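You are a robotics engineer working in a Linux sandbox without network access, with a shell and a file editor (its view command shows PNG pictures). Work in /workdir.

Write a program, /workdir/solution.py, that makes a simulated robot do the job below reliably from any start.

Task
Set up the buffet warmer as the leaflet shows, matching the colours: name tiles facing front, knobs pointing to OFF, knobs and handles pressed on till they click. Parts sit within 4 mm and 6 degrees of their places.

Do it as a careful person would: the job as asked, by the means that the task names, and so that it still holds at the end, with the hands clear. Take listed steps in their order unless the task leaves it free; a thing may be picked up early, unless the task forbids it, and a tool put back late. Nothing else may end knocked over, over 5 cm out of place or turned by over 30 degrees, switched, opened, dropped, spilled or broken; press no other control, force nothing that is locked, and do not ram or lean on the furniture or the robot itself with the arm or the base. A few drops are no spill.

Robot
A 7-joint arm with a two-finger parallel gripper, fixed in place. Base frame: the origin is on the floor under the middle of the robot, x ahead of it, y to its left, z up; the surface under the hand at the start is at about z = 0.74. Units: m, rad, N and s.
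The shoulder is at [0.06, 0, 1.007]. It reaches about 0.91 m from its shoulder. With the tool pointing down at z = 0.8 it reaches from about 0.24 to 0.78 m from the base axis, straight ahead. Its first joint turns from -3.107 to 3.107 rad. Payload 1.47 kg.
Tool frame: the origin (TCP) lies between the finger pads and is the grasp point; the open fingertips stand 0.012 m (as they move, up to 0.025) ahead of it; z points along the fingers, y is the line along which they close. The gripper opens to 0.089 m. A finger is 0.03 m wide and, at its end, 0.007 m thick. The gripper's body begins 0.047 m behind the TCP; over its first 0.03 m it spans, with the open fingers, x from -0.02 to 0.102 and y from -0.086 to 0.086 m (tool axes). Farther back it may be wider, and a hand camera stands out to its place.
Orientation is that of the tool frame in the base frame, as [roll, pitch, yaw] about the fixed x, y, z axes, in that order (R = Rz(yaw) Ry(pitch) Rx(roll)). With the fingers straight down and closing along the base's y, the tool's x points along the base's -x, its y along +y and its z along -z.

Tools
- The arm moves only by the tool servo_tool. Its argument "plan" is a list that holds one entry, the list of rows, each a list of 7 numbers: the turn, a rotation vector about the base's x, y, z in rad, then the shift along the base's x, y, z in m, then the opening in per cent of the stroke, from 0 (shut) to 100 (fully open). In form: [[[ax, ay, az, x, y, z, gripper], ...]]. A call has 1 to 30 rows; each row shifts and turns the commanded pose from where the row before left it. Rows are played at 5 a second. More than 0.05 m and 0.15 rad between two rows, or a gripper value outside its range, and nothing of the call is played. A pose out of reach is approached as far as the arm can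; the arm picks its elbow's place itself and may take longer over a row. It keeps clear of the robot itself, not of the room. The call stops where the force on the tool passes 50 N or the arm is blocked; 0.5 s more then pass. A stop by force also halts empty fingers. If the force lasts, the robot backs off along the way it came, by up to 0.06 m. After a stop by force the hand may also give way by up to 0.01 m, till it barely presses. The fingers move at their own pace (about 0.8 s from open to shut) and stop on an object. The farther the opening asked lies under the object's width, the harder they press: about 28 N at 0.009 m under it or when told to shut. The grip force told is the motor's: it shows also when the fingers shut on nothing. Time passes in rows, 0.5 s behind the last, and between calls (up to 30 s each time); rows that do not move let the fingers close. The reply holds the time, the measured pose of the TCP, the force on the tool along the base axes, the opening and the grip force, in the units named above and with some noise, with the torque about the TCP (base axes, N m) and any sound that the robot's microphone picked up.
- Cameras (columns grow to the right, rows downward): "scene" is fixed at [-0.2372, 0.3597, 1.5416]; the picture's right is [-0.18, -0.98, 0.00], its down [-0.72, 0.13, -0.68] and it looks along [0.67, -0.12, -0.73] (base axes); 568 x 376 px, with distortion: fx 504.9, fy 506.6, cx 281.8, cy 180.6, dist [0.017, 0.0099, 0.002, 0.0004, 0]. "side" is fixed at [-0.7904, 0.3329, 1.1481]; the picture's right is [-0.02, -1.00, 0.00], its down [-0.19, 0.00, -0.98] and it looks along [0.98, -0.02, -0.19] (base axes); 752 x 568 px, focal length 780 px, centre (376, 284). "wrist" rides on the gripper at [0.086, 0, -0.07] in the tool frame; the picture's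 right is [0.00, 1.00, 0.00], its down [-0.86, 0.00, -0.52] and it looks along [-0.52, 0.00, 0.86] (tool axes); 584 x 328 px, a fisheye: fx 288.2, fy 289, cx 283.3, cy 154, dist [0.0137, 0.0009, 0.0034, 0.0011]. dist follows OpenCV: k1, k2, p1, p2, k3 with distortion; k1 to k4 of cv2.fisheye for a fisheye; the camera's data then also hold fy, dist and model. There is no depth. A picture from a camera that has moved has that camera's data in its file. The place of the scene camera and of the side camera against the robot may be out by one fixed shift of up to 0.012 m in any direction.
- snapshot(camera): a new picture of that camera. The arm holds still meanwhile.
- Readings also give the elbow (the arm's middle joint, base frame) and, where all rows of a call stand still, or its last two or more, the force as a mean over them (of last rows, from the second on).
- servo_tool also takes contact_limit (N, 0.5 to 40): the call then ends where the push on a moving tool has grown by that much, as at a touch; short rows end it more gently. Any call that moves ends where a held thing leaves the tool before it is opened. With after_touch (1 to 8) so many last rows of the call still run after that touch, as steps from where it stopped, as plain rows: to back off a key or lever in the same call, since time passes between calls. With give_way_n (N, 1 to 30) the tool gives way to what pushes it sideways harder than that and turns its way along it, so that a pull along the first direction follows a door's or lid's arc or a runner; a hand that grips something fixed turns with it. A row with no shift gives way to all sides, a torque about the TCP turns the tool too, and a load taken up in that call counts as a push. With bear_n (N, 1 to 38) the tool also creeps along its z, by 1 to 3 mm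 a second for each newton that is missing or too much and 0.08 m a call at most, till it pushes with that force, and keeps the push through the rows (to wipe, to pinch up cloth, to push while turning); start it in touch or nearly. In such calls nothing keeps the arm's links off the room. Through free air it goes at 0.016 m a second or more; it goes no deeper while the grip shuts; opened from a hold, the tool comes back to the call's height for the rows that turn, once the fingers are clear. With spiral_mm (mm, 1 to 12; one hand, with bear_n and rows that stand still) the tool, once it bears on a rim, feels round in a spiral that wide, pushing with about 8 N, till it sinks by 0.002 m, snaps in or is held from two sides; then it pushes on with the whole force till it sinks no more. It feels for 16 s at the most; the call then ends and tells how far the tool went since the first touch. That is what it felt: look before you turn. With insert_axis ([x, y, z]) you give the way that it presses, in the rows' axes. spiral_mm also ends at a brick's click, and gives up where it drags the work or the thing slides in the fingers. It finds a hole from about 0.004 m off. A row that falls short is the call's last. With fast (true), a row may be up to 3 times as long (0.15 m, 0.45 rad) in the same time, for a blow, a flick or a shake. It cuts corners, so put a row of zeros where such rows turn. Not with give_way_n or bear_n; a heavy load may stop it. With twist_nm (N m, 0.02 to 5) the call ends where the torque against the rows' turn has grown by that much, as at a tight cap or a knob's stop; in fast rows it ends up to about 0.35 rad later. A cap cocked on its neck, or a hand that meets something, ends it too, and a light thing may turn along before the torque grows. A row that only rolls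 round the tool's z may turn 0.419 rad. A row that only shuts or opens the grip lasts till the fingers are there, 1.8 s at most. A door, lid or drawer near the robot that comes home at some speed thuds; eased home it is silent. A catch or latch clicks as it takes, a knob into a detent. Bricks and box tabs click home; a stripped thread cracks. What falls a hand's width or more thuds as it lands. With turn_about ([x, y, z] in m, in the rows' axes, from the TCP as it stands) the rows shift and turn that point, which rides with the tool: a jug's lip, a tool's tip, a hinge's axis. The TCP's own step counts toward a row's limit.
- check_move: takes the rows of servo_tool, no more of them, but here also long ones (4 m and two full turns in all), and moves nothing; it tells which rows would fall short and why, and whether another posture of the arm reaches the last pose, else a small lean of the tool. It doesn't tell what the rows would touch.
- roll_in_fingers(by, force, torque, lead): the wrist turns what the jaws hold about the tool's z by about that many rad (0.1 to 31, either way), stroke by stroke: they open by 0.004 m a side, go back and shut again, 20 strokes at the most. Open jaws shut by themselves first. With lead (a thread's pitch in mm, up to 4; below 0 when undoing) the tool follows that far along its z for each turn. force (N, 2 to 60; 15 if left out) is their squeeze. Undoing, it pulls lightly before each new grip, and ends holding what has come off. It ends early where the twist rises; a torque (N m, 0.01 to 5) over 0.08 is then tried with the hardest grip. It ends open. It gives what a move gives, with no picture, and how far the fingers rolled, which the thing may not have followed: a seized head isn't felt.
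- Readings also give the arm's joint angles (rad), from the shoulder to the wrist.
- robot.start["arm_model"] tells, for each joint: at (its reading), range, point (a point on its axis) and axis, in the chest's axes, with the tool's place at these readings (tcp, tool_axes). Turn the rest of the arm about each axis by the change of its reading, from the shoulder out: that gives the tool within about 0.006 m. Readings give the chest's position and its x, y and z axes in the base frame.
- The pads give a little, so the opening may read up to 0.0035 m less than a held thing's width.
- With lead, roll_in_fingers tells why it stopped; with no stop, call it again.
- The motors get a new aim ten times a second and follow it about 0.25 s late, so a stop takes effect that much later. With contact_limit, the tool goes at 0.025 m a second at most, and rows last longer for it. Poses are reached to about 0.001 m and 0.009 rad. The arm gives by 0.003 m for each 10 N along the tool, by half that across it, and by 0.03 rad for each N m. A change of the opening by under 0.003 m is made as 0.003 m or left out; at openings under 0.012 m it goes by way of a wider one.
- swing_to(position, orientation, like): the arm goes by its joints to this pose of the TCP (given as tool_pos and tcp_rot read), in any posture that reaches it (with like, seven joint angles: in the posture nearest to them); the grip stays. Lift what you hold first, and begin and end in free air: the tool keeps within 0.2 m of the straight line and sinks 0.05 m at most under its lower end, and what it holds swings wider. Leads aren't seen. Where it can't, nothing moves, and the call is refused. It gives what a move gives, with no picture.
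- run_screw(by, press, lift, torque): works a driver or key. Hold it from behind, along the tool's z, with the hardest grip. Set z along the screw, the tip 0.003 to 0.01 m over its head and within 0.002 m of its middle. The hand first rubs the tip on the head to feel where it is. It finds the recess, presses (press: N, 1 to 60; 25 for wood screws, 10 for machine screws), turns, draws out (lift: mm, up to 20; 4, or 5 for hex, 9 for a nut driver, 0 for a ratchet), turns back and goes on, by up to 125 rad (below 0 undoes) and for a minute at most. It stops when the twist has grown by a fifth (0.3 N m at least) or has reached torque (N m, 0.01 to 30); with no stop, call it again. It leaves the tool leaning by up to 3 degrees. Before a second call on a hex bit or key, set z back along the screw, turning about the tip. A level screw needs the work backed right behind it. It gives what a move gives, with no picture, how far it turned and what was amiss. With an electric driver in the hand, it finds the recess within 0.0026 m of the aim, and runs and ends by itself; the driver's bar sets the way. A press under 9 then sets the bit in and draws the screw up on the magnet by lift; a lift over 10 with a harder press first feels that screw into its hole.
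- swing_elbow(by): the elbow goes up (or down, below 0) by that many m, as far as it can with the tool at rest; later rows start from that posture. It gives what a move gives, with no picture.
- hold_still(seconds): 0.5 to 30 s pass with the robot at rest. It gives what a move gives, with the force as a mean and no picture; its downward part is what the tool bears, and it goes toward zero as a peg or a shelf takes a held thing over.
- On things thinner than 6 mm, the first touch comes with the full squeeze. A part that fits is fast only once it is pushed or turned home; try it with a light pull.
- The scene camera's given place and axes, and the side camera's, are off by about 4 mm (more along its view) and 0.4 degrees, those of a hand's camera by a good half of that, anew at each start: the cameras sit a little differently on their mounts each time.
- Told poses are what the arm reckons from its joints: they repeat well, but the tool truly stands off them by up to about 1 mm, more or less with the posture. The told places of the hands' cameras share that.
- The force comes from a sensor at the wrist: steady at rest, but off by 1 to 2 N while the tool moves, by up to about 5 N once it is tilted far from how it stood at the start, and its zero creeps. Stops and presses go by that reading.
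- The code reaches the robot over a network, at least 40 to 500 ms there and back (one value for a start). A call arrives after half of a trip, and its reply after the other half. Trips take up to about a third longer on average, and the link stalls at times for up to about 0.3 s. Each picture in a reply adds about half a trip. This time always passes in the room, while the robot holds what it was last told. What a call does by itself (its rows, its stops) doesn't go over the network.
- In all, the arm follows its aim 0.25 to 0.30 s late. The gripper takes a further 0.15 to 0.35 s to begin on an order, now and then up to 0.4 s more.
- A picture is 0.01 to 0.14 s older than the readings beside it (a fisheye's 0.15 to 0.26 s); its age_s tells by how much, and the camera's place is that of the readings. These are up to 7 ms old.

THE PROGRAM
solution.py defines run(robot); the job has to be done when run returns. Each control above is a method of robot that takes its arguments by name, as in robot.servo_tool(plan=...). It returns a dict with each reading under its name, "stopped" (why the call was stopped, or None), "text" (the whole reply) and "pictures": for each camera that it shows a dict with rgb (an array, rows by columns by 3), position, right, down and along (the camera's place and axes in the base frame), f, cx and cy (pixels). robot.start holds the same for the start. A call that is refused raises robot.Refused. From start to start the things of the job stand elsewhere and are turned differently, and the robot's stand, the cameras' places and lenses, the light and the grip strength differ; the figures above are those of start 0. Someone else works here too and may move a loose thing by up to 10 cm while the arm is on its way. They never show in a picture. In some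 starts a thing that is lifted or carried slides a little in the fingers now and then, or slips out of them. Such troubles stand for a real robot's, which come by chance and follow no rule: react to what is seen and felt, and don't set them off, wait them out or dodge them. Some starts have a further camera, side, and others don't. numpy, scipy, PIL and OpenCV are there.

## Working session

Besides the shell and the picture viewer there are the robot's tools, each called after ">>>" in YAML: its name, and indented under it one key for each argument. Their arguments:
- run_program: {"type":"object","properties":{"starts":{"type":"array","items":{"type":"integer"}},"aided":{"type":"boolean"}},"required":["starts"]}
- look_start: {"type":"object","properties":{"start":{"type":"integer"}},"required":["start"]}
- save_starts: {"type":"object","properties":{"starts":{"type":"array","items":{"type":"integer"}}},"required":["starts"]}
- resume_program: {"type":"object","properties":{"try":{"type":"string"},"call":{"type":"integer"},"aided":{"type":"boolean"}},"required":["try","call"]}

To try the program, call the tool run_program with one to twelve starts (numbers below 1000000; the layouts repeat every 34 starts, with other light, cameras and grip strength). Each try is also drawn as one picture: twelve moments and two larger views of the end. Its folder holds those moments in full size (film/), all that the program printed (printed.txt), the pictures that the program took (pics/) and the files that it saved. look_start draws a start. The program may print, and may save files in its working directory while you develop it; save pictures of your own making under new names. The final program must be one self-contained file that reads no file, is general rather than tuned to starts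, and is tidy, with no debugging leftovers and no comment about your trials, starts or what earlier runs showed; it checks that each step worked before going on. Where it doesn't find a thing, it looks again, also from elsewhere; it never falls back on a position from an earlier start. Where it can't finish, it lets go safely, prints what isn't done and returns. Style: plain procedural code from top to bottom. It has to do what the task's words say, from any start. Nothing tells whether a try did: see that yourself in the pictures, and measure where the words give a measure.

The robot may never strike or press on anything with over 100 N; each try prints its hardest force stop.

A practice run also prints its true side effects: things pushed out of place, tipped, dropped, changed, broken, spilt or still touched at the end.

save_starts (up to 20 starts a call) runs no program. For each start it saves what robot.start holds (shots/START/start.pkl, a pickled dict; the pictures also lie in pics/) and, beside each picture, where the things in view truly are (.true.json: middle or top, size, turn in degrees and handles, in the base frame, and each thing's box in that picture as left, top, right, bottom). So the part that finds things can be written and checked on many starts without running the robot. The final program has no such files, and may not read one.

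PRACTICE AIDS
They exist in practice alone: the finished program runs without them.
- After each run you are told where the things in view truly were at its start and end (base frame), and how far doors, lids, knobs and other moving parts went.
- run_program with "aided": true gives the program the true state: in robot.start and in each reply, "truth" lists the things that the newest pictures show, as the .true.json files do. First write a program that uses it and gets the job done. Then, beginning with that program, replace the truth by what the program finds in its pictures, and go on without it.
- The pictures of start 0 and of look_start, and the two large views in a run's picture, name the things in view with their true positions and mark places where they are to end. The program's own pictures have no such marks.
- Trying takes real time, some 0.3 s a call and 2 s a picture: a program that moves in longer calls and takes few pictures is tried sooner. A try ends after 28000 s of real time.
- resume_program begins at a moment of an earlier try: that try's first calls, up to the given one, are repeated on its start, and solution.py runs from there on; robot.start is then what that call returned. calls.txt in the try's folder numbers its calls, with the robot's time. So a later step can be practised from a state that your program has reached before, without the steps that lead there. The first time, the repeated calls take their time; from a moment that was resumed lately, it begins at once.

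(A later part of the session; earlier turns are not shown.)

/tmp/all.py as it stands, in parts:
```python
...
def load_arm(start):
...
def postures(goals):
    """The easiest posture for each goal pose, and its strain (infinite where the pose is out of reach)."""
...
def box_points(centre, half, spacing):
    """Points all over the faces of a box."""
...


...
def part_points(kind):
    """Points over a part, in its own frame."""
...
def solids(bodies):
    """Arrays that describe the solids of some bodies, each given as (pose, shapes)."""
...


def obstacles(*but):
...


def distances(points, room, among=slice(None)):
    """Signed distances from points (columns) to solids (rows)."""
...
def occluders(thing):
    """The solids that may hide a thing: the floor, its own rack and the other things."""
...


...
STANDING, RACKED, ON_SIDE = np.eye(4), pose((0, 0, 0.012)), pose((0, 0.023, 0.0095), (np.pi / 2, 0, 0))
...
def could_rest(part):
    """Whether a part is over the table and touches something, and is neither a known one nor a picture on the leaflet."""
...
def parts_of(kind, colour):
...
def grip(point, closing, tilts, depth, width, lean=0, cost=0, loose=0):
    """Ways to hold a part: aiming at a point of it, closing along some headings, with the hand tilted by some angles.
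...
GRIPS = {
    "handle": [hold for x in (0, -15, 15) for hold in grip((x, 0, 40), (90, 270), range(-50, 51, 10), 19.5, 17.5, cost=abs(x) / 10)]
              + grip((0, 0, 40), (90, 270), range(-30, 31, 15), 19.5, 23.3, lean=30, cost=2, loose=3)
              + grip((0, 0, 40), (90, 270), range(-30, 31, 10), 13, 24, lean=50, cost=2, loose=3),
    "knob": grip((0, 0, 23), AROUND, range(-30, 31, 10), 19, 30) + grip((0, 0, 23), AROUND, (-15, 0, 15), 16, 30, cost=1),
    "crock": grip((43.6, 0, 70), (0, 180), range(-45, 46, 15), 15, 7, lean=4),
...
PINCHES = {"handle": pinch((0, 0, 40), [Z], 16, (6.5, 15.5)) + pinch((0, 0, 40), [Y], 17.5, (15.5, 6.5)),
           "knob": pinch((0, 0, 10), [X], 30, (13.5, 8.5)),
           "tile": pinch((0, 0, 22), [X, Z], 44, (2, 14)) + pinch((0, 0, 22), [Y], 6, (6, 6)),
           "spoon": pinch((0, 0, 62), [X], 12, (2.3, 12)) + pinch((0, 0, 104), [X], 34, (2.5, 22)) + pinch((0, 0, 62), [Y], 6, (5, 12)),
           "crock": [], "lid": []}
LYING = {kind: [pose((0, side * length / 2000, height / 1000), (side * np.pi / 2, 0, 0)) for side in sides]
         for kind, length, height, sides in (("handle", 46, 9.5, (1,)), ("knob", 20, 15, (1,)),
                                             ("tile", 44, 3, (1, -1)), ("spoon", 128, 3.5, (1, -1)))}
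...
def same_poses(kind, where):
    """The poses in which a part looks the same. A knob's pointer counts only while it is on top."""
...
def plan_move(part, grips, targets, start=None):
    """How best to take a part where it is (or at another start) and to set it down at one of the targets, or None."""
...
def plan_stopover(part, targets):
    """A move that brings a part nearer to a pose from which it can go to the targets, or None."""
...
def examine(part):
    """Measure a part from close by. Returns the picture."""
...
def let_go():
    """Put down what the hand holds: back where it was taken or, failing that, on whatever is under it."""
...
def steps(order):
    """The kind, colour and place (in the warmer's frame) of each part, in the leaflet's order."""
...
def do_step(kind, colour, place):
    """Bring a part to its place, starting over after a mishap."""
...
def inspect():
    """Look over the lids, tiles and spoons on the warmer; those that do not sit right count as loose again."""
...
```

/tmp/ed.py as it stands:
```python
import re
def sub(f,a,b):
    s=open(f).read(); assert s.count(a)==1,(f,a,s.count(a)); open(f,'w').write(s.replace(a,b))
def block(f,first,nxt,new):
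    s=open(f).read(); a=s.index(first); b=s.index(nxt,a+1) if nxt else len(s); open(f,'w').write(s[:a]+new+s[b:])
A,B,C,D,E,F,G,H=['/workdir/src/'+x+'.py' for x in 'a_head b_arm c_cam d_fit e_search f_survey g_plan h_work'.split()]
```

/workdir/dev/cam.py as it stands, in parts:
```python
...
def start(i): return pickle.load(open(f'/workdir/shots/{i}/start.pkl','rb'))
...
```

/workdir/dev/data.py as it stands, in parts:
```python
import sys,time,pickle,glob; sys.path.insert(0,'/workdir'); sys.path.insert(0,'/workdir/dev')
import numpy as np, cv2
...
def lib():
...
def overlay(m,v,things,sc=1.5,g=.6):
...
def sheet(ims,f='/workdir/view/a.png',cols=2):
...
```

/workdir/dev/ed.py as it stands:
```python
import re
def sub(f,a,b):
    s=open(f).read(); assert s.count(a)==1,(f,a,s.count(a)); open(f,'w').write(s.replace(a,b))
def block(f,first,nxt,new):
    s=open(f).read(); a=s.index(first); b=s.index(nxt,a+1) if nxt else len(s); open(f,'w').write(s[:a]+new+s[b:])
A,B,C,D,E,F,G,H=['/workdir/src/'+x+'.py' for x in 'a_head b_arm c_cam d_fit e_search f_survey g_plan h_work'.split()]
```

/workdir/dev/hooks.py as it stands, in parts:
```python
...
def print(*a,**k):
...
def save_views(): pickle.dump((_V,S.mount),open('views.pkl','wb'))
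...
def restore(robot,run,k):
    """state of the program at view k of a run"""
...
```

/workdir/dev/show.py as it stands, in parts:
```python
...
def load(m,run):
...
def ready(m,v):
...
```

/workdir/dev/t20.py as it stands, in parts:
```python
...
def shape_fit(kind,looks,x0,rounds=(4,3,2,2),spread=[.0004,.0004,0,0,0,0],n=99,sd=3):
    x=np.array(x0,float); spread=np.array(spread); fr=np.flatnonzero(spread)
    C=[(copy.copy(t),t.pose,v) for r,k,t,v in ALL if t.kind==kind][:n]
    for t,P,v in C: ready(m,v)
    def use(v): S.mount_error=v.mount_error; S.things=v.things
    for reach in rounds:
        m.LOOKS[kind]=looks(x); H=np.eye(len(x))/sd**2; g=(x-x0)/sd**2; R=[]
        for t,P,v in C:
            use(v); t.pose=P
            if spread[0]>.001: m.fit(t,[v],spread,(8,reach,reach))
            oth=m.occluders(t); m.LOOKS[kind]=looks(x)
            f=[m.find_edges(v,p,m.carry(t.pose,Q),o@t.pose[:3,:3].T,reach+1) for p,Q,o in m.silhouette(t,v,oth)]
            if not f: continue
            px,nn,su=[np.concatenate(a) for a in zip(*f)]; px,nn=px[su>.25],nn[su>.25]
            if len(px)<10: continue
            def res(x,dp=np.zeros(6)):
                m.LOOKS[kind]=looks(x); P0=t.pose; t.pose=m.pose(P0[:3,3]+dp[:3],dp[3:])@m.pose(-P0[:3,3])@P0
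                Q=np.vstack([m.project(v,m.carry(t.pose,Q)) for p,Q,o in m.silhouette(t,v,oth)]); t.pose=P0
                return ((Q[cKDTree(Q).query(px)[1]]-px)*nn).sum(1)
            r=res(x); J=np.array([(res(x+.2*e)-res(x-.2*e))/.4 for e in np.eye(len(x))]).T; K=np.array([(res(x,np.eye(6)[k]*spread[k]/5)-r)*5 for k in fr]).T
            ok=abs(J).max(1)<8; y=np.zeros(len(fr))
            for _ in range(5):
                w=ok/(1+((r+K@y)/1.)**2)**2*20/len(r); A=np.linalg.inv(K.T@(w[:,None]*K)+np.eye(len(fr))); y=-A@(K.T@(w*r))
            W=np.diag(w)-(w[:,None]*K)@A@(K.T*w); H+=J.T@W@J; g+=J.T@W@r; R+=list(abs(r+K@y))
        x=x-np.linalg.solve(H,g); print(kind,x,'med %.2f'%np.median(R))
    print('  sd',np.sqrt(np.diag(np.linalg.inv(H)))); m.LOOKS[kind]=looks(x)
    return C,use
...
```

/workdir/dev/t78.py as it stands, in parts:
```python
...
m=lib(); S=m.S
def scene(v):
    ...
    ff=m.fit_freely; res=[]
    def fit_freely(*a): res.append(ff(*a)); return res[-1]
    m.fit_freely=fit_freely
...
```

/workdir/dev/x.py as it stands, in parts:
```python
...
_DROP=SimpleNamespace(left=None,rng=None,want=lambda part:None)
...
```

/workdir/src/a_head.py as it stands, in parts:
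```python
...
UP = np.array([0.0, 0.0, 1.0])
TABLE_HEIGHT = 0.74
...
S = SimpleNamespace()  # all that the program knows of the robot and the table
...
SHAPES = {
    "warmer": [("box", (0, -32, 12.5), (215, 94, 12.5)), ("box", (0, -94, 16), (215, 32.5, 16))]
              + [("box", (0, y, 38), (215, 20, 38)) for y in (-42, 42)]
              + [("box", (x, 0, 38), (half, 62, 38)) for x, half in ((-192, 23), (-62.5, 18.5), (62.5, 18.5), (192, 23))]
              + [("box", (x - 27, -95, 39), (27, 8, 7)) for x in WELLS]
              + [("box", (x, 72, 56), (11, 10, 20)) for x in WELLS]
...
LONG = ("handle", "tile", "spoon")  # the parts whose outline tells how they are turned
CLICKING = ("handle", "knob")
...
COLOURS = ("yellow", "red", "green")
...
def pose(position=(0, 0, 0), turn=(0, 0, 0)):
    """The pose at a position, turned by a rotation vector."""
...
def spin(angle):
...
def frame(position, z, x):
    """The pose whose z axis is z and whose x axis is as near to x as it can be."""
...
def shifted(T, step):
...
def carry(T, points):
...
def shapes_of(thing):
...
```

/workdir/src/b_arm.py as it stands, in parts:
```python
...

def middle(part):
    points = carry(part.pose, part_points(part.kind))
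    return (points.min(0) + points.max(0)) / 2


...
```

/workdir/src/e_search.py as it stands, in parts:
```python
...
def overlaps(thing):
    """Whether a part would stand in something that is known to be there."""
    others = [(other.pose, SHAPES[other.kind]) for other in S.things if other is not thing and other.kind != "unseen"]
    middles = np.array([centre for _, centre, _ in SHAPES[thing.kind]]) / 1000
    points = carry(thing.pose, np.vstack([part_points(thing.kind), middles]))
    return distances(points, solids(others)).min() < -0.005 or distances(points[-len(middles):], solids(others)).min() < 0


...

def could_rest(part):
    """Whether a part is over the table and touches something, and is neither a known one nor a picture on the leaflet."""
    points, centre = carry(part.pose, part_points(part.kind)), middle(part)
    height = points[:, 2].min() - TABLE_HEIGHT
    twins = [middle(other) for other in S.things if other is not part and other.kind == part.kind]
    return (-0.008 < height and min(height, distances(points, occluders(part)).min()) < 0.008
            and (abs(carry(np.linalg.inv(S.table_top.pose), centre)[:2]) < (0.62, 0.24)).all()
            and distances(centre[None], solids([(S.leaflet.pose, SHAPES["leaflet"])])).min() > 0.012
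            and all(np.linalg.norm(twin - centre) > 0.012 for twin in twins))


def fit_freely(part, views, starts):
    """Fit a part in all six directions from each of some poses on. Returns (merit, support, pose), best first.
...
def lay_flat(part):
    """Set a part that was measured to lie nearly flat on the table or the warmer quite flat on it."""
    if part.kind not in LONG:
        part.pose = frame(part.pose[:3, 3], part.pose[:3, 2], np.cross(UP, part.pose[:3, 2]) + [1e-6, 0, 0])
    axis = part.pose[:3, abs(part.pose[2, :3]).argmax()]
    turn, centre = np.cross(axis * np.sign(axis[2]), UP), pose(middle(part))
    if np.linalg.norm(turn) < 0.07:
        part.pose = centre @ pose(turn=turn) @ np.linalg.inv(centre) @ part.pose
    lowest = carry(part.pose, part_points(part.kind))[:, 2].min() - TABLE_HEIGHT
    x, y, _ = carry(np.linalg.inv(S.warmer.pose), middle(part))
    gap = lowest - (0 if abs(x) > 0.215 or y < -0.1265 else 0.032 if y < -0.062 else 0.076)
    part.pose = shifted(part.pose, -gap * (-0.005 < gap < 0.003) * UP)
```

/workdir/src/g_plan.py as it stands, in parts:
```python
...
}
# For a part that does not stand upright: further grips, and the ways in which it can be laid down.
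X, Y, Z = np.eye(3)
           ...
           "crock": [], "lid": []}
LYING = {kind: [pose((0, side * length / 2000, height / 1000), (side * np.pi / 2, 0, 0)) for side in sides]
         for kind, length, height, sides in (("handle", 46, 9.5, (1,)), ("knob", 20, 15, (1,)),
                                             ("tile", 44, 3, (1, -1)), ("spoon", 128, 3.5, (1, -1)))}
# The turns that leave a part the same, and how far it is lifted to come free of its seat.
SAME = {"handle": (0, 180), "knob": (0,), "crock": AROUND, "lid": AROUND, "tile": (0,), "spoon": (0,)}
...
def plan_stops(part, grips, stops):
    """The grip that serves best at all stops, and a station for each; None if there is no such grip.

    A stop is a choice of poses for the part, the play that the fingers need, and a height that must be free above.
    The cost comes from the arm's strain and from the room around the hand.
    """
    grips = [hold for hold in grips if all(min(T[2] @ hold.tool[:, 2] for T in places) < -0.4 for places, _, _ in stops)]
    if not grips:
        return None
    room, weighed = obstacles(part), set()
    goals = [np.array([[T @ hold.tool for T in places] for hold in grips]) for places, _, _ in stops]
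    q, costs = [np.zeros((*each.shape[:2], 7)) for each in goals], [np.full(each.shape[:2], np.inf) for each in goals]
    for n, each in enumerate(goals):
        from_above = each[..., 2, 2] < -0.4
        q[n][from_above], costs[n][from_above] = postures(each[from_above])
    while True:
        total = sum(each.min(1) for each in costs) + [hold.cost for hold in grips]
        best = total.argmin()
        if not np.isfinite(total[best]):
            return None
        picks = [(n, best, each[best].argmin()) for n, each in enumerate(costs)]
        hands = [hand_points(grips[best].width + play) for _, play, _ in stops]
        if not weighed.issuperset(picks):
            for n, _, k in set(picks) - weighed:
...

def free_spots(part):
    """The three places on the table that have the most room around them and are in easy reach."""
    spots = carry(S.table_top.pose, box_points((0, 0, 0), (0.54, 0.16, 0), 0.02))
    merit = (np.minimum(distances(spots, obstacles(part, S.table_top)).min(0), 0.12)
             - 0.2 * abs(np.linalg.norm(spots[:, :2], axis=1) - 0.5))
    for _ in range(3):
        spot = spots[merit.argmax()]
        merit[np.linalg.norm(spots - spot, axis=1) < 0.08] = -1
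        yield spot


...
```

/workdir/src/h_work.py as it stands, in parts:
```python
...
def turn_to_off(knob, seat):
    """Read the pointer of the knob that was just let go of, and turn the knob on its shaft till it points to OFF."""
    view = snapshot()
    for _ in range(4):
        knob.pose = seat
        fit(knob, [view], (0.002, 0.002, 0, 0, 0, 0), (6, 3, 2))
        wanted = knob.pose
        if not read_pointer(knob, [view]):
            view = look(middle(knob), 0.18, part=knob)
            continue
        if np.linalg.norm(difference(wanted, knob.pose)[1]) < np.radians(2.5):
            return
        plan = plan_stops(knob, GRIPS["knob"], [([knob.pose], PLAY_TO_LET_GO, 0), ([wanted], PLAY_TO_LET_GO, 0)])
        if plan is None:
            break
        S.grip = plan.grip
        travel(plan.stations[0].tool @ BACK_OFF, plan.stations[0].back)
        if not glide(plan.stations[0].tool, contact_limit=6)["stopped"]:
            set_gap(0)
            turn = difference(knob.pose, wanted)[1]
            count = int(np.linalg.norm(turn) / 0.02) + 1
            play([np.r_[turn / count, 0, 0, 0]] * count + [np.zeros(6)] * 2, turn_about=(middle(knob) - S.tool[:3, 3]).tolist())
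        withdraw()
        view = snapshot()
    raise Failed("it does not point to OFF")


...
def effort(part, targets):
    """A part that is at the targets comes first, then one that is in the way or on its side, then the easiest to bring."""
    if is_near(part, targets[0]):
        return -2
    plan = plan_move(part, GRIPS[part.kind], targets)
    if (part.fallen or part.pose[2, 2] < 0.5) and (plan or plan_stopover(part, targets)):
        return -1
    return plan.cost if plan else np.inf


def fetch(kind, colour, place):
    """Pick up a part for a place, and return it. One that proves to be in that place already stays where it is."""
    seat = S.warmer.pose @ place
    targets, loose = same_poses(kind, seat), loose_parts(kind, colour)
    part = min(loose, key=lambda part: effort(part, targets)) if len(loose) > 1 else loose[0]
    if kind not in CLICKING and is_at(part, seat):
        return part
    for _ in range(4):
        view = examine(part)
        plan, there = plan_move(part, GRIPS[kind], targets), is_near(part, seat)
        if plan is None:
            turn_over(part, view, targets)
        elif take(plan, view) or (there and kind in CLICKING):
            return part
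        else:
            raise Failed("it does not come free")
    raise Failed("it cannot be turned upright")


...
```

View /workdir/view/a.png

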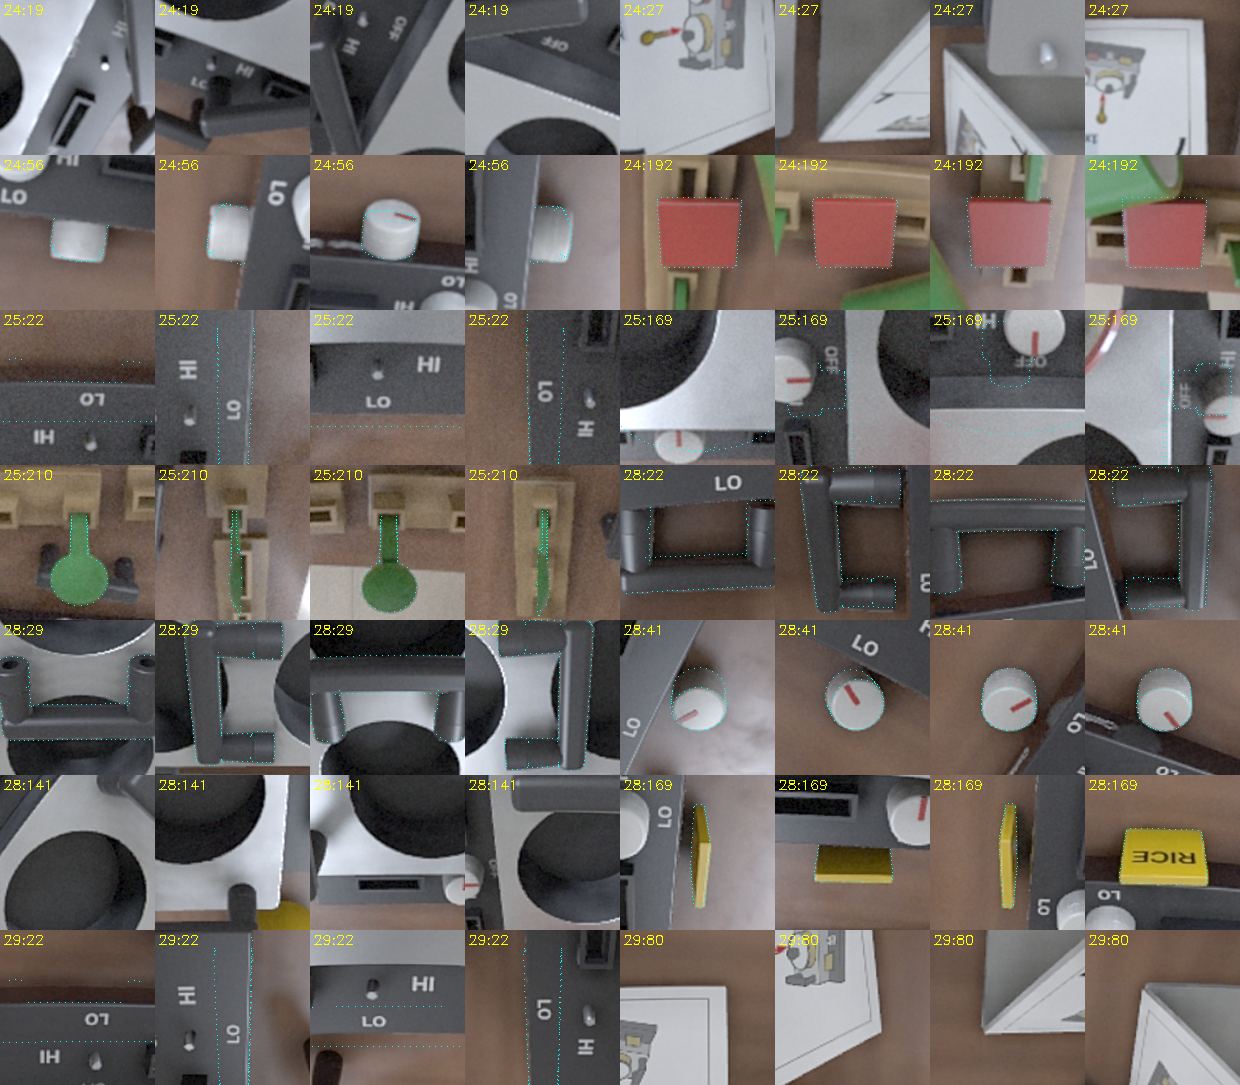

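```bash
cd /workdir; python - <<'E'
import sys; sys.path.insert(0,'/workdir/dev')
from ed import *
block(E,"def could_rest(part):","def fit_freely",'''def could_rest(part):
    """Whether a part is over the table and touches something; not in the warmer's body, on the leaflet or a known one."""
    points, cores = carry(part.pose, part_points(part.kind)), carry(part.pose, core_points(part.kind))
    height = points[:, 2].min() - TABLE_HEIGHT
    to_warmer, to_leaflet = (distances(cores, solids([(thing.pose, shapes_of(thing))])).min() for thing in (S.warmer, S.leaflet))
    twins = [middle(other) for other in S.things if other is not part and other.kind == part.kind]
    return (-0.008 < height and min(height, distances(points, occluders(part)).min()) < 0.008
            and (abs(carry(np.linalg.inv(S.table_top.pose), middle(part))[:2]) < (0.62, 0.24)).all()
            and to_warmer > -0.004 and to_leaflet > 0.012 and all(np.linalg.norm(twin - middle(part)) > 0.012 for twin in twins))


''')
sub(E,'''    middles = np.array([centre for _, centre, _ in SHAPES[thing.kind]]) / 1000
    points = carry(thing.pose, np.vstack([part_points(thing.kind), middles]))
    return distances(points, solids(others)).min() < -0.005 or distances(points[-len(middles):], solids(others)).min() < 0
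''','''    return any(distances(carry(thing.pose, points), solids(others)).min() < -depth
               for points, depth in ((part_points(thing.kind), 0.005), (core_points(thing.kind), 0)))
''')
sub(B,'''def middle(part):''','''def core_points(kind):
    return np.array([centre for _, centre, _ in SHAPES[kind]]) / 1000


def middle(part):''')
sub(E,"    if np.linalg.norm(turn) < 0.07:","    if np.linalg.norm(turn) < (0.45 if part.kind == \"knob\" else 0.07):")
E
cat > dev/t82.py <<'E'
from t78 import *
POSES=dict(knob=[(np.pi,0,0),(np.pi/2,0,0)],tile=[(np.pi/2,0,0),(-np.pi/2,0,0),(0,np.pi/2,0),(0,np.pi,0)],spoon=[(np.pi/2,0,0),(-np.pi/2,0,0)],crock=[(np.pi/2,0,0)],handle=[(np.pi/2,0,0),(np.pi,0,0)])
r=np.random.default_rng(int(sys.argv[2]))
for run in ('029_start104','029_start115','029_start121','029_start119'):
  V=load(m,run); m.load_arm(pickle.load(open('/workdir/shots/%d/start.pkl'%(int(run[9:])%34),'rb')))
  for kind in sys.argv[1].split(','):
    v=[v for v in V if v.held and v.held[0]==kind][1]; ready(m,v); scene(v); p=[t for t in S.things if t.is_held][0]
    for t in S.things: t.fallen=False
    place=min([j[2] for j in m.steps(m.COLOURS) if j[:2]==(kind,p.colour)],key=lambda P:np.linalg.norm((S.warmer.pose@P)[:2,3]-p.pose[:2,3])); targets=m.same_poses(kind,S.warmer.pose@place)
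    for rot in POSES[kind]:
        while 1:
            p.pose=S.frame@m.pose((r.uniform(-.35,.25),r.uniform(-.26,-.1),0),(0,0,r.uniform(0,7)))@m.pose(turn=rot)
            p.pose[2,3]+=.74-m.carry(p.pose,m.part_points(kind))[:,2].min()
            if m.distances(m.carry(p.pose,m.part_points(kind)),m.occluders(p)).min()>.004: break
        out=[np.round(m.carry(np.linalg.inv(S.frame),m.middle(p))[:2]*1e3),'free%.0f'%(1e3*m.distances(m.carry(p.pose,m.part_points(kind)),m.occluders(p)).min())]
        for hop in range(4):
            t0=time.time(); plan=m.plan_move(p,m.GRIPS[kind],targets)
            if plan: out.append('direct %.1f'%plan.cost); break
            plan=m.plan_stopover(p,targets)
            if not plan: out.append('NONE %.0fs'%(time.time()-t0)); break
            p.pose=plan.stations[1].part
            out.append('hop w%.0f c%.1f tilt%.0f,%.0f ->%.0f %.0fs'%(plan.grip.width*1e3,plan.cost,*[np.degrees(np.arccos(-s.tool[2,2])) for s in plan.stations],np.degrees(np.arccos(min(p.pose[2,2],1))),time.time()-t0))
        print(run[9:],kind,np.degrees(rot)[:2],*out,flush=True)
E
cd dev; (timeout 200 python t82.py knob,crock 1 > /tmp/o1 2>&1 & timeout 200 python t82.py tile,spoon,handle 1 > /tmp/o2 2>&1; wait); cat /tmp/o1 /tmp/o2
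```

```text
104 knob [180.   0.] [-333. -139.] free7 NONE 4s
104 knob [90.  0.] [-144. -129.] free35 NONE 135s
104 crock [90.  0.] [-165. -140.] free13 direct 2.1
115 knob [180.   0.] [-347. -218.] free16 NONE 4s
115 knob [90.  0.] [  86. -145.] free7 hop w30 c4.5 tilt10,10 ->90 39s hop w30 c4.6 tilt30,60 ->0 9s direct 1.6
115 crock [90.  0.] [ 149. -190.] free7 direct 5.3
104 tile [90.  0.] [ -24. -120.] free27 NONE 49s
104 tile [-90.   0.] [-321. -157.] free72 NONE 45s
104 tile [ 0. 90.] [-164. -115.] free33 NONE 27s
104 tile [  0. 180.] [ 227. -144.] free37 NONE 25s
104 spoon [90.  0.] [-330. -106.] free98 hop w34 c3.4 tilt30,60 ->0 1s direct 0.1
104 spoon [-90.   0.] [-294.  -91.] free42 hop w34 c4.1 tilt0,0 ->90 3s hop w34 c3.4 tilt30,60 ->0 1s direct 0.4
104 handle [90.  0.] [ 104. -117.] free4 hop w16 c2.3 tilt10,10 ->90 4s direct 3.4
104 handle [180.   0.] [  85. -155.] free30 NONE 2s
115 tile [90.  0.] [ 158. -177.] free20 hop w44 c3.4 tilt0,0 ->90 3s hop w44 c6.4 tilt40,50 ->0 1s direct 1.6
115 tile [-90.   0.] [-166. -169.] free16 hop w44 c3.4 tilt0,0 ->90 3s hop w44 c3.8 tilt50,40 ->0 1s direct 1.5
115 tile [ 0. 90.] [ 243. -200.] free44 NONE 2s
115 tile [  0. 180.] [-306. -219.] free96 hop w44 c2.9 tilt50,40 ->90 1s hop w44 c6.4 tilt40,50 ->0 1s direct 1.6
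115 spoon [90.  0.] [-221. -204.] free34 hop w12 c4.1 tilt50,40 ->0 1s hop w12 c0.1 tilt10,10 ->0 2s hop w12 c0.1 tilt10,10 ->0 1s hop w12 c0.1 tilt10,10 ->0 1s
115 spoon [-90.   0.] [-112. -191.] free9 hop w12 c5.1 tilt30,60 ->0 1s direct 1.4
115 handle [90.  0.] [ 132. -188.] free10 hop w16 c2.2 tilt10,10 ->90 6s hop w16 c2.5 tilt10,10 ->90 2s direct 4.4
115 handle [180.   0.] [ 229. -196.] free26 NONE 1s
121 tile [90.  0.] [-215. -196.] free44 hop w44 c4.1 tilt50,40 ->0 1s direct 1.5
```

```bash
cd /workdir; python - <<'E'
import sys; sys.path.insert(0,'/workdir/dev')
from ed import *
s=open(G).read(); s=s[:s.index("def free_spots(part):")]+'''def plan_direct(part, targets, start=None):
    """How to bring a part to the targets in one move, or None. What is pressed on needs one of its usual grips."""
    plan = plan_move(part, GRIPS[part.kind], targets, start)
    return plan if plan or part.kind in CLICKING else plan_move(part, PINCHES[part.kind], targets, start)


def free_spots(part):
    """The three places on the table that have the most room around them and are in easy reach."""
    spots = carry(S.table_top.pose, box_points((0, -0.03, 0), (0.55, 0.15, 0), 0.02))
    merit = (np.minimum(distances(spots, obstacles(part, S.table_top)).min(0), 0.12)
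             - 0.2 * abs(np.linalg.norm(spots[:, :2], axis=1) - 0.5))
    for _ in range(3):
        spot = spots[merit.argmax()]
        merit[np.linalg.norm(spots - spot, axis=1) < 0.1] = -1
        yield spot


def placings(spot, rests):
    return [pose(spot, turn * UP) @ rest for turn in np.radians(range(0, 360, 45)) for rest in rests]


def ready_poses(part, spot, targets):
    """Poses from which a part can go to the targets: in a rack, standing at a spot, or with its bar over a well.

    Over a well a finger gets under the bar of a lying handle, for a slanting grip in which it can be turned upright.
    """
    if part.kind not in LONG:
        return placings(spot, [STANDING])
    if part.kind == "handle":
        poses = [S.warmer.pose @ pose((x, 0, 0.076), np.radians(turn) * UP) @ pose((0, 0.055, 0)) @ ON_SIDE
                 for x, turn in ((0, 270), (-0.125, 270), (0, 90), (0.125, 90))]
    else:
        poses = [rack.pose @ spin(turn) for rack in parts_of(part.kind + " rack", None) for turn in (0, np.pi)]
        poses += placings(spot, [STANDING] * (part.kind == "tile"))
    return [where for where in poses if plan_move(part, GRIPS[part.kind], targets, where)]


def plan_stopover(part, targets):
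    """A move that brings a part nearer to a pose from which it can go to the targets, or None.

    If it cannot go to a ready pose, it is laid down so that it can next; failing that, it is moved into the open as it lies.
    """
    grips, choices = GRIPS[part.kind] + PINCHES[part.kind], []
    for spot in free_spots(part):
        choices.append((spot, ready_poses(part, spot, targets)))
        if plan := plan_move(part, grips, choices[-1][1]):
            return plan
    for spot, ready in choices:
        halfway = placings(spot, [rest for rest in LYING.get(part.kind, []) if rest[2, :3] @ part.pose[2, :3] > -0.5])
        while plan := plan_move(part, grips, halfway):
            laid = plan.stations[1].part
            if plan_direct(part, targets, laid) or plan_move(part, grips, ready, laid):
                return plan
            halfway = [where for where in halfway if where is not laid]
    foot = np.r_[middle(part)[:2], carry(part.pose, part_points(part.kind))[:, 2].min()]
    spot = choices[0][0]
    return plan_move(part, grips, placings(spot, [shifted(part.pose, -foot)])) if np.linalg.norm(spot - foot) > 0.04 else None
'''
open(G,'w').write(s)
sub(G,"if all(min(T[2] @ hold.tool[:, 2] for T in places) < -0.4 for places, _, _ in stops)]","if all(any(T[2] @ hold.tool[:, 2] < -0.4 for T in places) for places, _, _ in stops)]")
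sub(H,"    plan = plan_move(part, GRIPS[part.kind], targets)\n    if (part.fallen","    plan = plan_direct(part, targets)\n    if (part.fallen")
sub(H,"plan, there = plan_move(part, GRIPS[kind], targets)","plan, there = plan_direct(part, targets)")
sub(H,"    for _ in range(4):\n        view = examine(part)","    for _ in range(5):\n        view = examine(part)")
E
cd dev; sed -i 's/plan=m.plan_move(p,m.GRIPS\[kind\],targets)/plan=m.plan_direct(p,targets)/; s/range(4)/range(5)/; s/,(np.pi,0,0)\])$/])/' t82.py; sed -i "s/'direct %.1f'%plan.cost/'direct w%.0f %.1f'%(plan.grip.width*1e3,plan.cost)/" t82.py;  (timeout 280 python t82.py knob 1 > /tmp/o1 2>&1 & timeout 280 python t82.py tile,spoon 1 > /tmp/o2 2>&1; wait); cat /tmp/o1 /tmp/o2
```

```text
104 knob [180.   0.] [-333. -139.] free7 NONE 9s
104 knob [90.  0.] [-144. -129.] free35 hop w30 c5.2 tilt10,10 ->90 118s NONE 134s
104 tile [90.  0.] [ -24. -120.] free27 hop w44 c4.0 tilt10,10 ->90 46s hop w44 c2.3 tilt30,60 ->0 16s direct w6 1.3
104 tile [-90.   0.] [-321. -157.] free72 hop w44 c7.1 tilt50,40 ->0 15s direct w6 1.2
104 tile [ 0. 90.] [-164. -115.] free33 hop w44 c3.4 tilt50,40 ->90 50s hop w44 c2.3 tilt30,60 ->0 17s direct w6 1.3
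104 tile [  0. 180.] [ 227. -144.] free37 hop w44 c3.3 tilt60,30 ->90 47s hop w44 c4.4 tilt30,60 ->0 16s direct w6 1.3
104 spoon [90.  0.] [-330. -106.] free98 direct w12 6.8
104 spoon [-90.   0.] [-294.  -91.] free42 hop w34 c4.1 tilt0,0 ->90 9s hop w34 c3.4 tilt30,60 ->0 2s direct w34 0.4
115 tile [90.  0.] [ -63. -190.] free33 hop w44 c2.7 tilt30,60 ->0 16s direct w6 1.5
```

```bash
cd /workdir; python - <<'E'
import sys; sys.path.insert(0,'/workdir/dev')
from ed import *
sub(G,'''LYING = {kind: [pose((0, side * length / 2000, height / 1000), (side * np.pi / 2, 0, 0)) for side in sides]
         for kind, length, height, sides in (("handle", 46, 9.5, (1,)), ("knob", 20, 15, (1,)),
                                             ("tile", 44, 3, (1, -1)), ("spoon", 128, 3.5, (1, -1)))}
''','''# Tilts in degrees: those at which a part lies or settles on its side, and those from which it settles on its foot.
LYING = {"handle": (90,), "knob": (90, 110), "crock": (), "lid": (), "tile": (90, -90), "spoon": (90, -90)}
UPRIGHT = {"handle": (), "knob": (0, 30), "crock": (0, 25), "lid": (0, 25), "tile": (0,), "spoon": ()}
''')
sub(G,"# For a part that does not stand upright: further grips, and the ways in which it can be laid down.","# Further grips, for a part that does not stand upright.")
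s=open(G).read(); s=s[:s.index("def placings(")]+'''def placings(part, spot, turns):
    """Poses in which a part, turned in one of some ways and then about the upright, touches the table at a spot."""
    poses = []
    for turned, angle in product(turns, np.radians(range(0, 360, 45))):
        points = carry(turned, part_points(part.kind))
        foot = np.r_[(points.min(0) + points.max(0))[:2] / 2, points[:, 2].min()]
        poses.append(pose(spot, angle * UP) @ shifted(turned, -foot))
    return poses


def tilted(angles):
    return [pose(turn=angle * X) for angle in np.radians(angles)]


def ready_poses(part, spot, targets):
    """Poses from which a part can go to the targets: upright at a spot, in a rack, or with its bar over a well.

    Over a well a finger gets under the bar of a lying handle, for a slanting grip in which it can be turned upright.
    """
    poses = placings(part, spot, tilted(UPRIGHT[part.kind]))
    poses += [rack.pose @ spin(turn) for rack in parts_of(part.kind + " rack", None) for turn in (0, np.pi)]
    if part.kind == "handle":
        poses += [S.warmer.pose @ pose((x, 0, 0.076), np.radians(turn) * UP) @ pose((0, 0.055, 0)) @ ON_SIDE
                  for x, turn in ((0, 270), (-0.125, 270), (0, 90), (0.125, 90))]
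    return [where for where in poses if part.kind not in LONG or plan_move(part, GRIPS[part.kind], targets, where)]


def plan_stopover(part, targets):
    """A move that brings a part nearer to a pose from which it can go to the targets, or None.

    If it cannot go to a ready pose, it is laid down so that it can next; failing that, it is moved into the open as it lies.
    """
    grips, choices = PINCHES[part.kind] + GRIPS[part.kind] * (part.kind != "knob"), []
    for spot in free_spots(part):
        choices.append((spot, ready_poses(part, spot, targets)))
        if plan := plan_move(part, grips, choices[-1][1]):
            return plan
    for spot, ready in choices:
        halfway = placings(part, spot, [T for T in tilted(LYING[part.kind]) if T[2, :3] @ part.pose[2, :3] > -0.5])
        while plan := plan_move(part, grips, halfway):
            laid = plan.stations[1].part
            if part.kind == "knob" or plan_direct(part, targets, laid) or plan_move(part, grips, ready, laid):
                return plan
            halfway = [where for where in halfway if where is not laid]
    spots = [spot for spot, _ in choices if np.linalg.norm((spot - middle(part))[:2]) > 0.04]
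    return plan_move(part, grips, placings(part, spots[0], [part.pose]))
'''
open(G,'w').write(s)
sub(G,'''    for n, each in enumerate(goals):
        from_above = each[..., 2, 2] < -0.4
        q[n][from_above], costs[n][from_above] = postures(each[from_above])
''','''    for n, each in enumerate(goals):
        from_above = each[..., 2, 2] < -0.4
        q[n][from_above], costs[n][from_above] = postures(each[from_above])
''')
E
cd dev; sed -i "s/            p.pose=plan.stations\[1\].part/            p.pose=plan.stations[1].part; tl=np.degrees(np.arccos(min(p.pose[2,2],1)))\n            if kind in('knob','crock') and abs(tl-90)>1 and 1<tl<170: p.pose=m.placings(p,np.r_[m.middle(p)[:2],.74],m.tilted([90*(tl>60)]))[r.integers(8)]/; s/np.degrees(np.arccos(min(p.pose\[2,2\],1))),time/tl,time/" t82.py;  (timeout 150 python t82.py knob 1 > /tmp/o1 2>&1 & timeout 150 python t82.py spoon,crock 1 > /tmp/o2 2>&1; wait); cat /tmp/o1 /tmp/o2
```

```text
104 knob [180.   0.] [-333. -139.] free7 NONE 14s
104 knob [90.  0.] [-144. -129.] free35 hop w30 c2.8 tilt20,0 ->110 12s hop w30 c5.7 tilt10,10 ->90 14s hop w30 c4.2 tilt10,50 ->30 7s direct w30 4.8
115 knob [180.   0.] [  85. -173.] free32 hop w30 c2.3 tilt30,40 ->110 2s hop w30 c5.4 tilt20,40 ->30 4s direct w30 1.7
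115 knob [90.  0.] [ 239. -184.] free35 hop w30 c2.8 tilt40,20 ->30 3s direct w30 1.5
121 knob [180.   0.] [ 116. -162.] free21 hop w30 c2.3 tilt40,30 ->110 3s hop w30 c2.9 tilt20,40 ->30 4s direct w30 1.9
121 knob [90.  0.] [ 135. -158.] free14 hop w30 c4.9 tilt10,10 ->90 13s hop w30 c3.9 tilt20,40 ->30 4s direct w30 1.4
119 knob [180.   0.] [-235. -132.] free6 hop w30 c5.7 tilt20,20 ->180 13s hop w30 c2.5 tilt40,30 ->110 3s hop w30 c3.8 tilt20,40 ->30 3s direct w30 1.4
119 knob [90.  0.] [  33. -154.] free12 hop w30 c4.3 tilt10,50 ->30 4s direct w30 1.4
104 spoon [90.  0.] [  16. -139.] free11 hop w34 c4.5 tilt30,30 ->90 11s direct w34 8.1
104 spoon [-90.   0.] [-299. -196.] free18 hop w12 c7.9 tilt30,60 ->0 3s direct w34 0.4
104 crock [90.  0.] [-165. -140.] free13 direct w7 2.1
115 spoon [90.  0.] [-335. -150.] free90 hop w34 c4.1 tilt0,0 ->90 9s hop w12 c5.0 tilt40,50 ->0 2s direct w34 2.2
115 spoon [-90.   0.] [-313. -220.] free75 direct w34 4.0
115 crock [90.  0.] [ 149. -190.] free7 direct w7 5.3
121 spoon [90.  0.] [ -77. -184.] free41 hop w12 c6.4 tilt40,50 ->0 4s direct w34 1.2
121 spoon [-90.   0.] [-348. -251.] free78 direct w34 3.6
121 crock [90.  0.] [ 144. -195.] free6 direct w7 2.7
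119 spoon [90.  0.] [ 290. -168.] free7 hop w34 c4.1 tilt0,0 ->90 9s hop w34 c4.3 tilt30,60 ->0 2s direct w34 0.8
119 spoon [-90.   0.] [-307. -201.] free69 direct w34 3.5
119 crock [90.  0.] [-117. -217.] free4 direct w7 5.0
```

```bash
cd /workdir; cat dev/callof.py; for r in 104 115 117 121 124; do echo $r $(grep -B4 -m1 "TAKE tile" runs/029_start$r/log.txt | grep -o "v[0-9]* fit tile" | head -1) $(grep -B4 -m1 "TAKE knob" runs/029_start$r/log.txt | grep -o "v[0-9]* fit knob" | head -1); done; head -5 runs/029_start115/calls.txt
```

```text
import sys
L=[l.split() for l in open('/workdir/runs/%s/calls.txt'%sys.argv[1])]; s=[l for l in L if 'snapshot' in l[3]]
for k in sys.argv[2:]: print(k,s[int(k)])
104 v53 fit tile v17 fit knob
115 v53 fit tile v17 fit knob
117 v58 fit tile v17 fit knob
121 v57 fit tile v20 fit knob
124 v66 fit tile v30 fit knob
1 10.1 s servo_tool
2 10.2 s snapshot
3 14.1 s servo_tool
4 14.3 s snapshot
5 18.7 s servo_tool
```

```bash
cd /workdir; cat > dev/mkres.py <<'E'
# mkres.py run:view:kinds ...   -> dev/x.py with a resume driver
import sys
R={}
for a in sys.argv[1:]:
    run,k,kinds=a.split(':'); L=[l.split() for l in open('/workdir/runs/%s/calls.txt'%run)]; s=[l for l in L if 'snapshot' in l[3]][int(k)]
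    R[float(s[1])]=(run,int(k),kinds.split(',')); print(run,'call',s[0],s[1])
open('/workdir/dev/x.py','w').write(open('/workdir/dev/drop.py').read()+'''
import time as _time
_RES=%r
class _Enough(Exception): pass
_R=np.random.default_rng(); _STEP=SimpleNamespace(n=0,dropped=False)
def _want(part):
    if _STEP.dropped: return None
    _STEP.dropped=True; return _R.uniform(.07,.3)
_DROP.want=_want
_se2=search
def search(lost):
    _STEP.n+=1
    if _STEP.n>2: raise _Enough()
    return _se2(lost)
def run(robot):
    name_,k,kinds=_RES[min(_RES,key=lambda t:abs(t-robot.start['time_s']))]; restore(robot,name_,k)
    try:
        for kind,colour,place in steps(COLOURS):
            if kind in kinds:
                _STEP.n,_STEP.dropped=0,False; t=_time.time()
                try: do_step(kind,colour,place); print('OK',kind,colour,'%%.0fs'%%(_time.time()-t))
                except (Failed,_Enough) as e:
                    print('GAVE UP',kind,colour,e,'%%.0fs'%%(_time.time()-t)); let_go()
                    if S.lost is not None: S.lost.place=place; S.things.append(S.lost); S.lost=None
        if 'spoon' in kinds:
            S.things=[t for t in S.things]; inspect()
    finally: save_views()
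'''%R)
E
python dev/mkres.py 029_start115:53:tile,spoon 029_start117:17:knob,crock; ./mk dev/x.py
```

```text
029_start115 call 366 821.5
029_start117 call 95 240.0
```

>>> resume_program:
  try: "029_start115"
  call: 366
  aided: true

```text
start 115: the program ran to its end; ended at 2162 s after 633 calls; force stops 0; side effects: none; picture: runs/031_start115/film.png
truly, at the start (base frame, m): buffet warmer middle [0.68, 0.325, 0.783], turned -46.0 degrees; yellow crock middle [0.379, 0.444, 0.778], turned 45.0 degrees; crock lid middle [0.719, -0.088, 0.763], turned -37.0 degrees; yellow name tile middle [0.468, 0.156, 0.774], turned -38.0 degrees; yellow buffet spoon middle [0.642, -0.014, 0.816], turned -52.0 degrees; red crock middle [0.439, 0.576, 0.778], turned 125.0 degrees; crock lid middle [0.904, -0.13, 0.763], turned -145.0 degrees; red name tile middle [0.35, 0.248, 0.774], turned -38.0 degrees; red buffet spoon middle [0.605, 0.033, 0.816], turned -52.0 degrees; green crock middle [0.26, 0.368, 0.778], turned -14.0 degrees; crock lid middle [0.822, -0.004, 0.763], turned 48.0 degrees; green name tile middle [0.409, 0.202, 0.774], turned -38.0 degrees; green buffet spoon middle [0.569, 0.08, 0.816], turned -52.0 degrees; white heat knob middle [0.421, 0.352, 0.75], turned -21.0 degrees; white heat knob middle [0.441, 0.281, 0.75], turned -106.0 degrees; white heat knob middle [0.493, 0.231, 0.75], turned 33.0 degrees
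truly, at the end (base frame, m): buffet warmer middle [0.68, 0.325, 0.783], turned -46.0 degrees; yellow crock middle [0.609, 0.432, 0.803], turned 30.0 degrees; crock lid middle [0.609, 0.431, 0.859], turned 7.0 degrees; yellow name tile middle [0.523, 0.383, 0.794], turned -46.0 degrees; yellow buffet spoon middle [0.662, 0.482, 0.844], turned -46.0 degrees; red crock middle [0.696, 0.34, 0.803], turned 125.0 degrees; crock lid middle [0.783, 0.251, 0.859], turned -130.0 degrees; red name tile middle [0.61, 0.294, 0.794], turned -46.0 degrees; red buffet spoon middle [0.749, 0.393, 0.844], turned -46.0 degrees; green crock middle [0.783, 0.251, 0.803], turned -60.0 degrees; crock lid middle [0.696, 0.341, 0.859], turned 77.0 degrees; green name tile middle [0.697, 0.204, 0.794], turned -46.0 degrees; green buffet spoon middle [0.837, 0.302, 0.844], turned -46.0 degrees; white heat knob middle [0.649, 0.253, 0.782], turned -46.0 degrees; white heat knob middle [0.562, 0.342, 0.782], turned -46.0 degrees; white heat knob middle [0.736, 0.163, 0.782], turned -46.0 degrees
the yellow tile: it is not in the fingers
OK tile yellow 259s
the red tile: it is not in the fingers
OK tile red 242s
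the green tile: it is not in the fingers
OK tile green 236s
the yellow spoon: it is not in the fingers
OK spoon yellow 404s
the red spoon: it is not in the fingers
the red spoon: it is not in the fingers
OK spoon red 574s
the green spoon: it is not in the fingers
OK spoon green 410s
```

```bash
cd /workdir; grep -E "DROP|LOCATE|STOPOVER|TRUE (located|placed)|TAKE|^(a|the) |SITS" runs/031_start115/log.txt | sed 's/  */ /g; s/grip z.*//' | cut -c1-110 | awk '{printf "%s%s", (/TRUE/?"":"\n"), $0}' | cut -c1-175; python dev/digest.py 031 | cut -c1-900
```

```text
t824 TAKE tile yellow cost 1.7 w6 
 DROP tile yellow at [-119.8 -144.2 64.6] r[ 0.1 -0.3 1.6] TRUE placed-est [ 62.1 -97.3 -31.8] yaw 3.7 tilt 0
the yellow tile: it is not in the fingers
t889 v8 LOCATE tile yellow True [ -91. -192.2 0.2] r[0. 0. 4.2] tilt 0 TRUE located-est [ 1.1 -0.2 -0. ] yaw -0.5 tilt 0
t899 TAKE tile yellow cost 1.8 w6 
t964 v16 LOCATE tile yellow True [-151.3 -95. 32.2] r[0. 0. 0.5] tilt 0 TRUE located-est [ 1.3 0.3 -0. ] yaw -0.8 tilt 0
 v12 SITS tile yellow True 0.56 [0.5 0.3 0.2] [0. 0. 0.5] TRUE placed-est [2. 0.3 0.2] yaw -0.3 tilt 0
t976 TAKE tile red cost 1.2 w6 
 DROP tile red at [-125.7 -240.2 49.5] r[-0.2 0.3 5.1] TRUE placed-est [-102.3 -174.8 -31.8] yaw -7.3 tilt 0
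the red tile: it is not in the fingers
t1036 v25 LOCATE tile red True [-130.8 -269.6 0.2] r[-0. 0. -7.1] tilt 0 TRUE located-est [ 1.5 -0.2 -0. ] yaw -0.1 tilt 0
t1045 TAKE tile red cost 1.8 w6 
t1115 v33 LOCATE tile red True [-27.1 -94.4 32.2] r[-0. 0. 0.4] tilt 0 TRUE located-est [ 1.6 -0.1 -0. ] yaw -0.7 tilt 0
 v29 SITS tile red True 0.88 [-0.1 0.6 0.2] [-0. 0. 0.4] TRUE placed-est [1.5 0.5 0.2] yaw -0.3 tilt 0
t1126 TAKE tile green cost 1.3 w6 
 DROP tile green at [ 19. -177.9 58.7] r[-0.2 -0.2 3. ] TRUE placed-est [-110. -114.6 -31.8] yaw 6.7 tilt 0
the green tile: it is not in the fingers
t1189 v42 LOCATE tile green True [ -12.4 -208.8 0.2] r[0. 0. 7.5] tilt 0 TRUE located-est [ 0.4 -0.8 -0. ] yaw -0.8 tilt 0
t1200 TAKE tile green cost 1.2 w6 
t1264 v50 LOCATE tile green True [ 98.1 -94.7 32.2] r[-0. 0. -0.] tilt 0 TRUE located-est [ 1.5 -0.3 -0. ] yaw -0.2 tilt 0
 v46 SITS tile green True 0.92 [-0.1 0.3 0.2] [-0. 0. -0.] TRUE placed-est [ 1.6 -0. 0.2] yaw -0.3 tilt 0
t1279 TAKE spoon yellow cost 2.7 w34 
 DROP spoon yellow at [ 179.2 -217.2 217.2] r[-2.9 0.4 -5.7] TRUE placed-est [ 315.1 -225.1 -78.8] yaw -13.3 tilt 70
the yellow spoon: it is not in the fingers
t1343 v59 LOCATE spoon yellow True [ 175.9 -208.9 3.1] r[-69.2 7.1 -11.6] tilt 69 TRUE located-est [ 1.3 -0.7 -0.4] yaw -0.5 tilt 70
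 STOPOVER spoon 6s ('[-346.6 -310.7 3.7] r[-90. -0.6 0.6]', 'cost 2.8')
t1354 TAKE spoon yellow cost 2.8 w12 
t1431 v66 LOCATE spoon yellow True [-346.6 -310.7 3.7] r[-90. -0.4 0.4] tilt 90 TRUE located-est [ 0.3 0.3 -0.5] yaw 0.2 tilt 89
t1442 TAKE spoon yellow cost 4.6 w34 
t1524 v73 LOCATE spoon yellow True [-125.4 74.6 39.8] r[ 0. -0. -0.3] tilt 0 TRUE located-est [ 1.4 -0.6 0.4] yaw 0.1 tilt 0
 v70 SITS spoon yellow True 0.95 [-0.6 0.7 -0.3] [ 0. -0. -0.3] TRUE placed-est [ 1. -0. 0.2] yaw -0.2 tilt 0
t1537 TAKE spoon red cost 2.8 w34 
 DROP spoon red at [ 156.4 -242.9 177.5] r[ 0.8 1. -6.1] TRUE placed-est [ 162.4 -264.9 -100.8] yaw -19.2 tilt 89
the red spoon: it is not in the fingers
t1610 v82 LOCATE spoon red True [ 140.3 -251.1 3.7] r[-89.1 14.8 -14.8] tilt 90 TRUE located-est [ 1.4 -0.3 -0.5] yaw -0.4 tilt 89
 STOPOVER spoon 5s ('[-346.5 -310.7 3.7] r[-90. -0.6 0.6]', 'cost 5.4')
t1621 TAKE spoon red cost 5.4 w12 
t1698 v89 LOCATE spoon red True [-346.8 -308.5 3.7] r[-90. -0.4 0.4] tilt 90 TRUE located-est [ 1.2 0.1 -0.5] yaw 0.3 tilt 89
t1709 TAKE spoon red cost 4.5 w34  TRUE placed-est [-333.2 -332.3 -100.8] yaw -1.2 tilt 89
the red spoon: it is not in the fingers
t1774 v98 LOCATE spoon red True [-335.6 -322.7 3.7] r[-90. 1. -1.] tilt 90 TRUE located-est [ 1. 0.3 -0.5] yaw 0.0 tilt 89
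t1786 TAKE spoon red cost 3.0 w34 
t1871 v105 LOCATE spoon red True [-0.7 74.5 39.5] r[ 0. 0. -1.] tilt 0 TRUE located-est [ 1. -0.2 0.7] yaw 0.8 tilt 0
 v102 SITS spoon red True 0.90 [-0.9 0.5 -0.5] [ 0. 0. -1.] TRUE placed-est [0.3 0.2 0.2] yaw -0.2 tilt 0
t1886 TAKE spoon green cost 1.8 w34 
 DROP spoon green at [ 97.1 -272.2 115.9] r[ 0.2 0.4 -6. ] TRUE placed-est [ -25.5 -270.7 -100.8] yaw -29.2 tilt 89
the green spoon: it is not in the fingers
t1949 v114 LOCATE spoon green True [ 68. -252.1 3.7] r[-87.9 22.5 -22.5] tilt 90 TRUE located-est [ 0.7 -0.7 -0.5] yaw -0.5 tilt 89
 STOPOVER spoon 8s ('[-346.6 -310.8 3.7] r[-90. -0.6 0.6]', 'cost 4.1')
t1961 TAKE spoon green cost 4.1 w34 
t2042 v121 LOCATE spoon green True [-346.7 -310.9 3.7] r[-90. -0.4 0.4] tilt 90 TRUE located-est [ 0.5 0.4 -0.5] yaw 0.3 tilt 89
t2054 TAKE spoon green cost 3.8 w34 
t2134 v128 LOCATE spoon green True [126. 74.4 39.2] r[ 0. -0. -1.3] tilt 0 TRUE located-est [ 0.9 -0.7 1. ] yaw 1.0 tilt 0
 v125 SITS spoon green True 0.91 [ 0.8 0.3 -0.8] [ 0. -0. -1.2] TRUE placed-est [ 1.9 -0.2 0.2] yaw -0.2 tilt 0
 v132 SITS lid None True 0.56 [-0. -0. -0.3] [-0.7 0.2 -0. ]
 v132 SITS lid None True 0.48 [-0.8 -0.2 -0.3] [-0.4 0.3 0. ]
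 v132 SITS lid None True 0.47 [-0. -0. -0.2] [-0.6 -0.6 0. ]
 v132 SITS tile yellow True 0.71 [0.2 0.2 0.5] [-0.1 -0.2 -0.9]
 v132 SITS tile red True 0.83 [0. 0.3 0.6] [-0.3 0.3 0.3]
 v132 SITS tile green True 0.85 [-0. -0. 0.8] [ 0.1 0. -0.1]
 v132 SITS spoon yellow True 0.87 [ 0.1 -0.8 -0.3] [ 0.5 0.1 -0.9]
 v132 SITS spoon red True 0.87 [-0.4 -1. 0.1] [-0.1 0. -0.5]
 v132 SITS spoon green True 0.86 [ 0.3 -1.2 0.4] [0.1 0.3 0.3]
031_start115 t824 tile: placed[ 62.1 -97.3 -31.8] y3.7 t0 the yellow tile: it is not in the fingers DROP locate | t899 tile: locate | t976 tile: placed[-102.3 -174.8  -31.8] y-7.3 t0 the red tile: it is not in the fingers DROP locate | t1045 tile: swingend locate | t1126 tile: placed[-110.  -114.6  -31.8] y6.7 t0 the green tile: it is not in the fingers DROP locate | t1200 tile: locate | t1279 spoon: placed[ 315.1 -225.1  -78.8] y-13.3 t70 the yellow spoon: it is not in the fingers DROP locate | t1354 spoon: hand[-0.1  0.7  1.6] y-0.0 t90 locate | t1442 spoon: locate | t1537 spoon: placed[ 162.4 -264.9 -100.8] y-19.2 t89 the red spoon: it is not in the fingers DROP locate | t1621 spoon: hand[0.9 1.1 0.7] y0.0 t89 locate | t1709 spoon: placed[-333.2 -332.3 -100.8] y-1.2 t89 the red spoon: it is not in the fingers locate | t1786 spoon: slid6 hand[ 4.5  0.7 -3.6] y0.7 t1 locate | t1886 spoo
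```

```bash
cd /workdir/dev; python - <<'E'
from show import *
m=lib(); V=load(m,'031_start115'); print(len(V))
sheet([overlay(m,ready(m,v),[],1.2) for v in V[-4:]],cols=2)
E
```

```text
133
```

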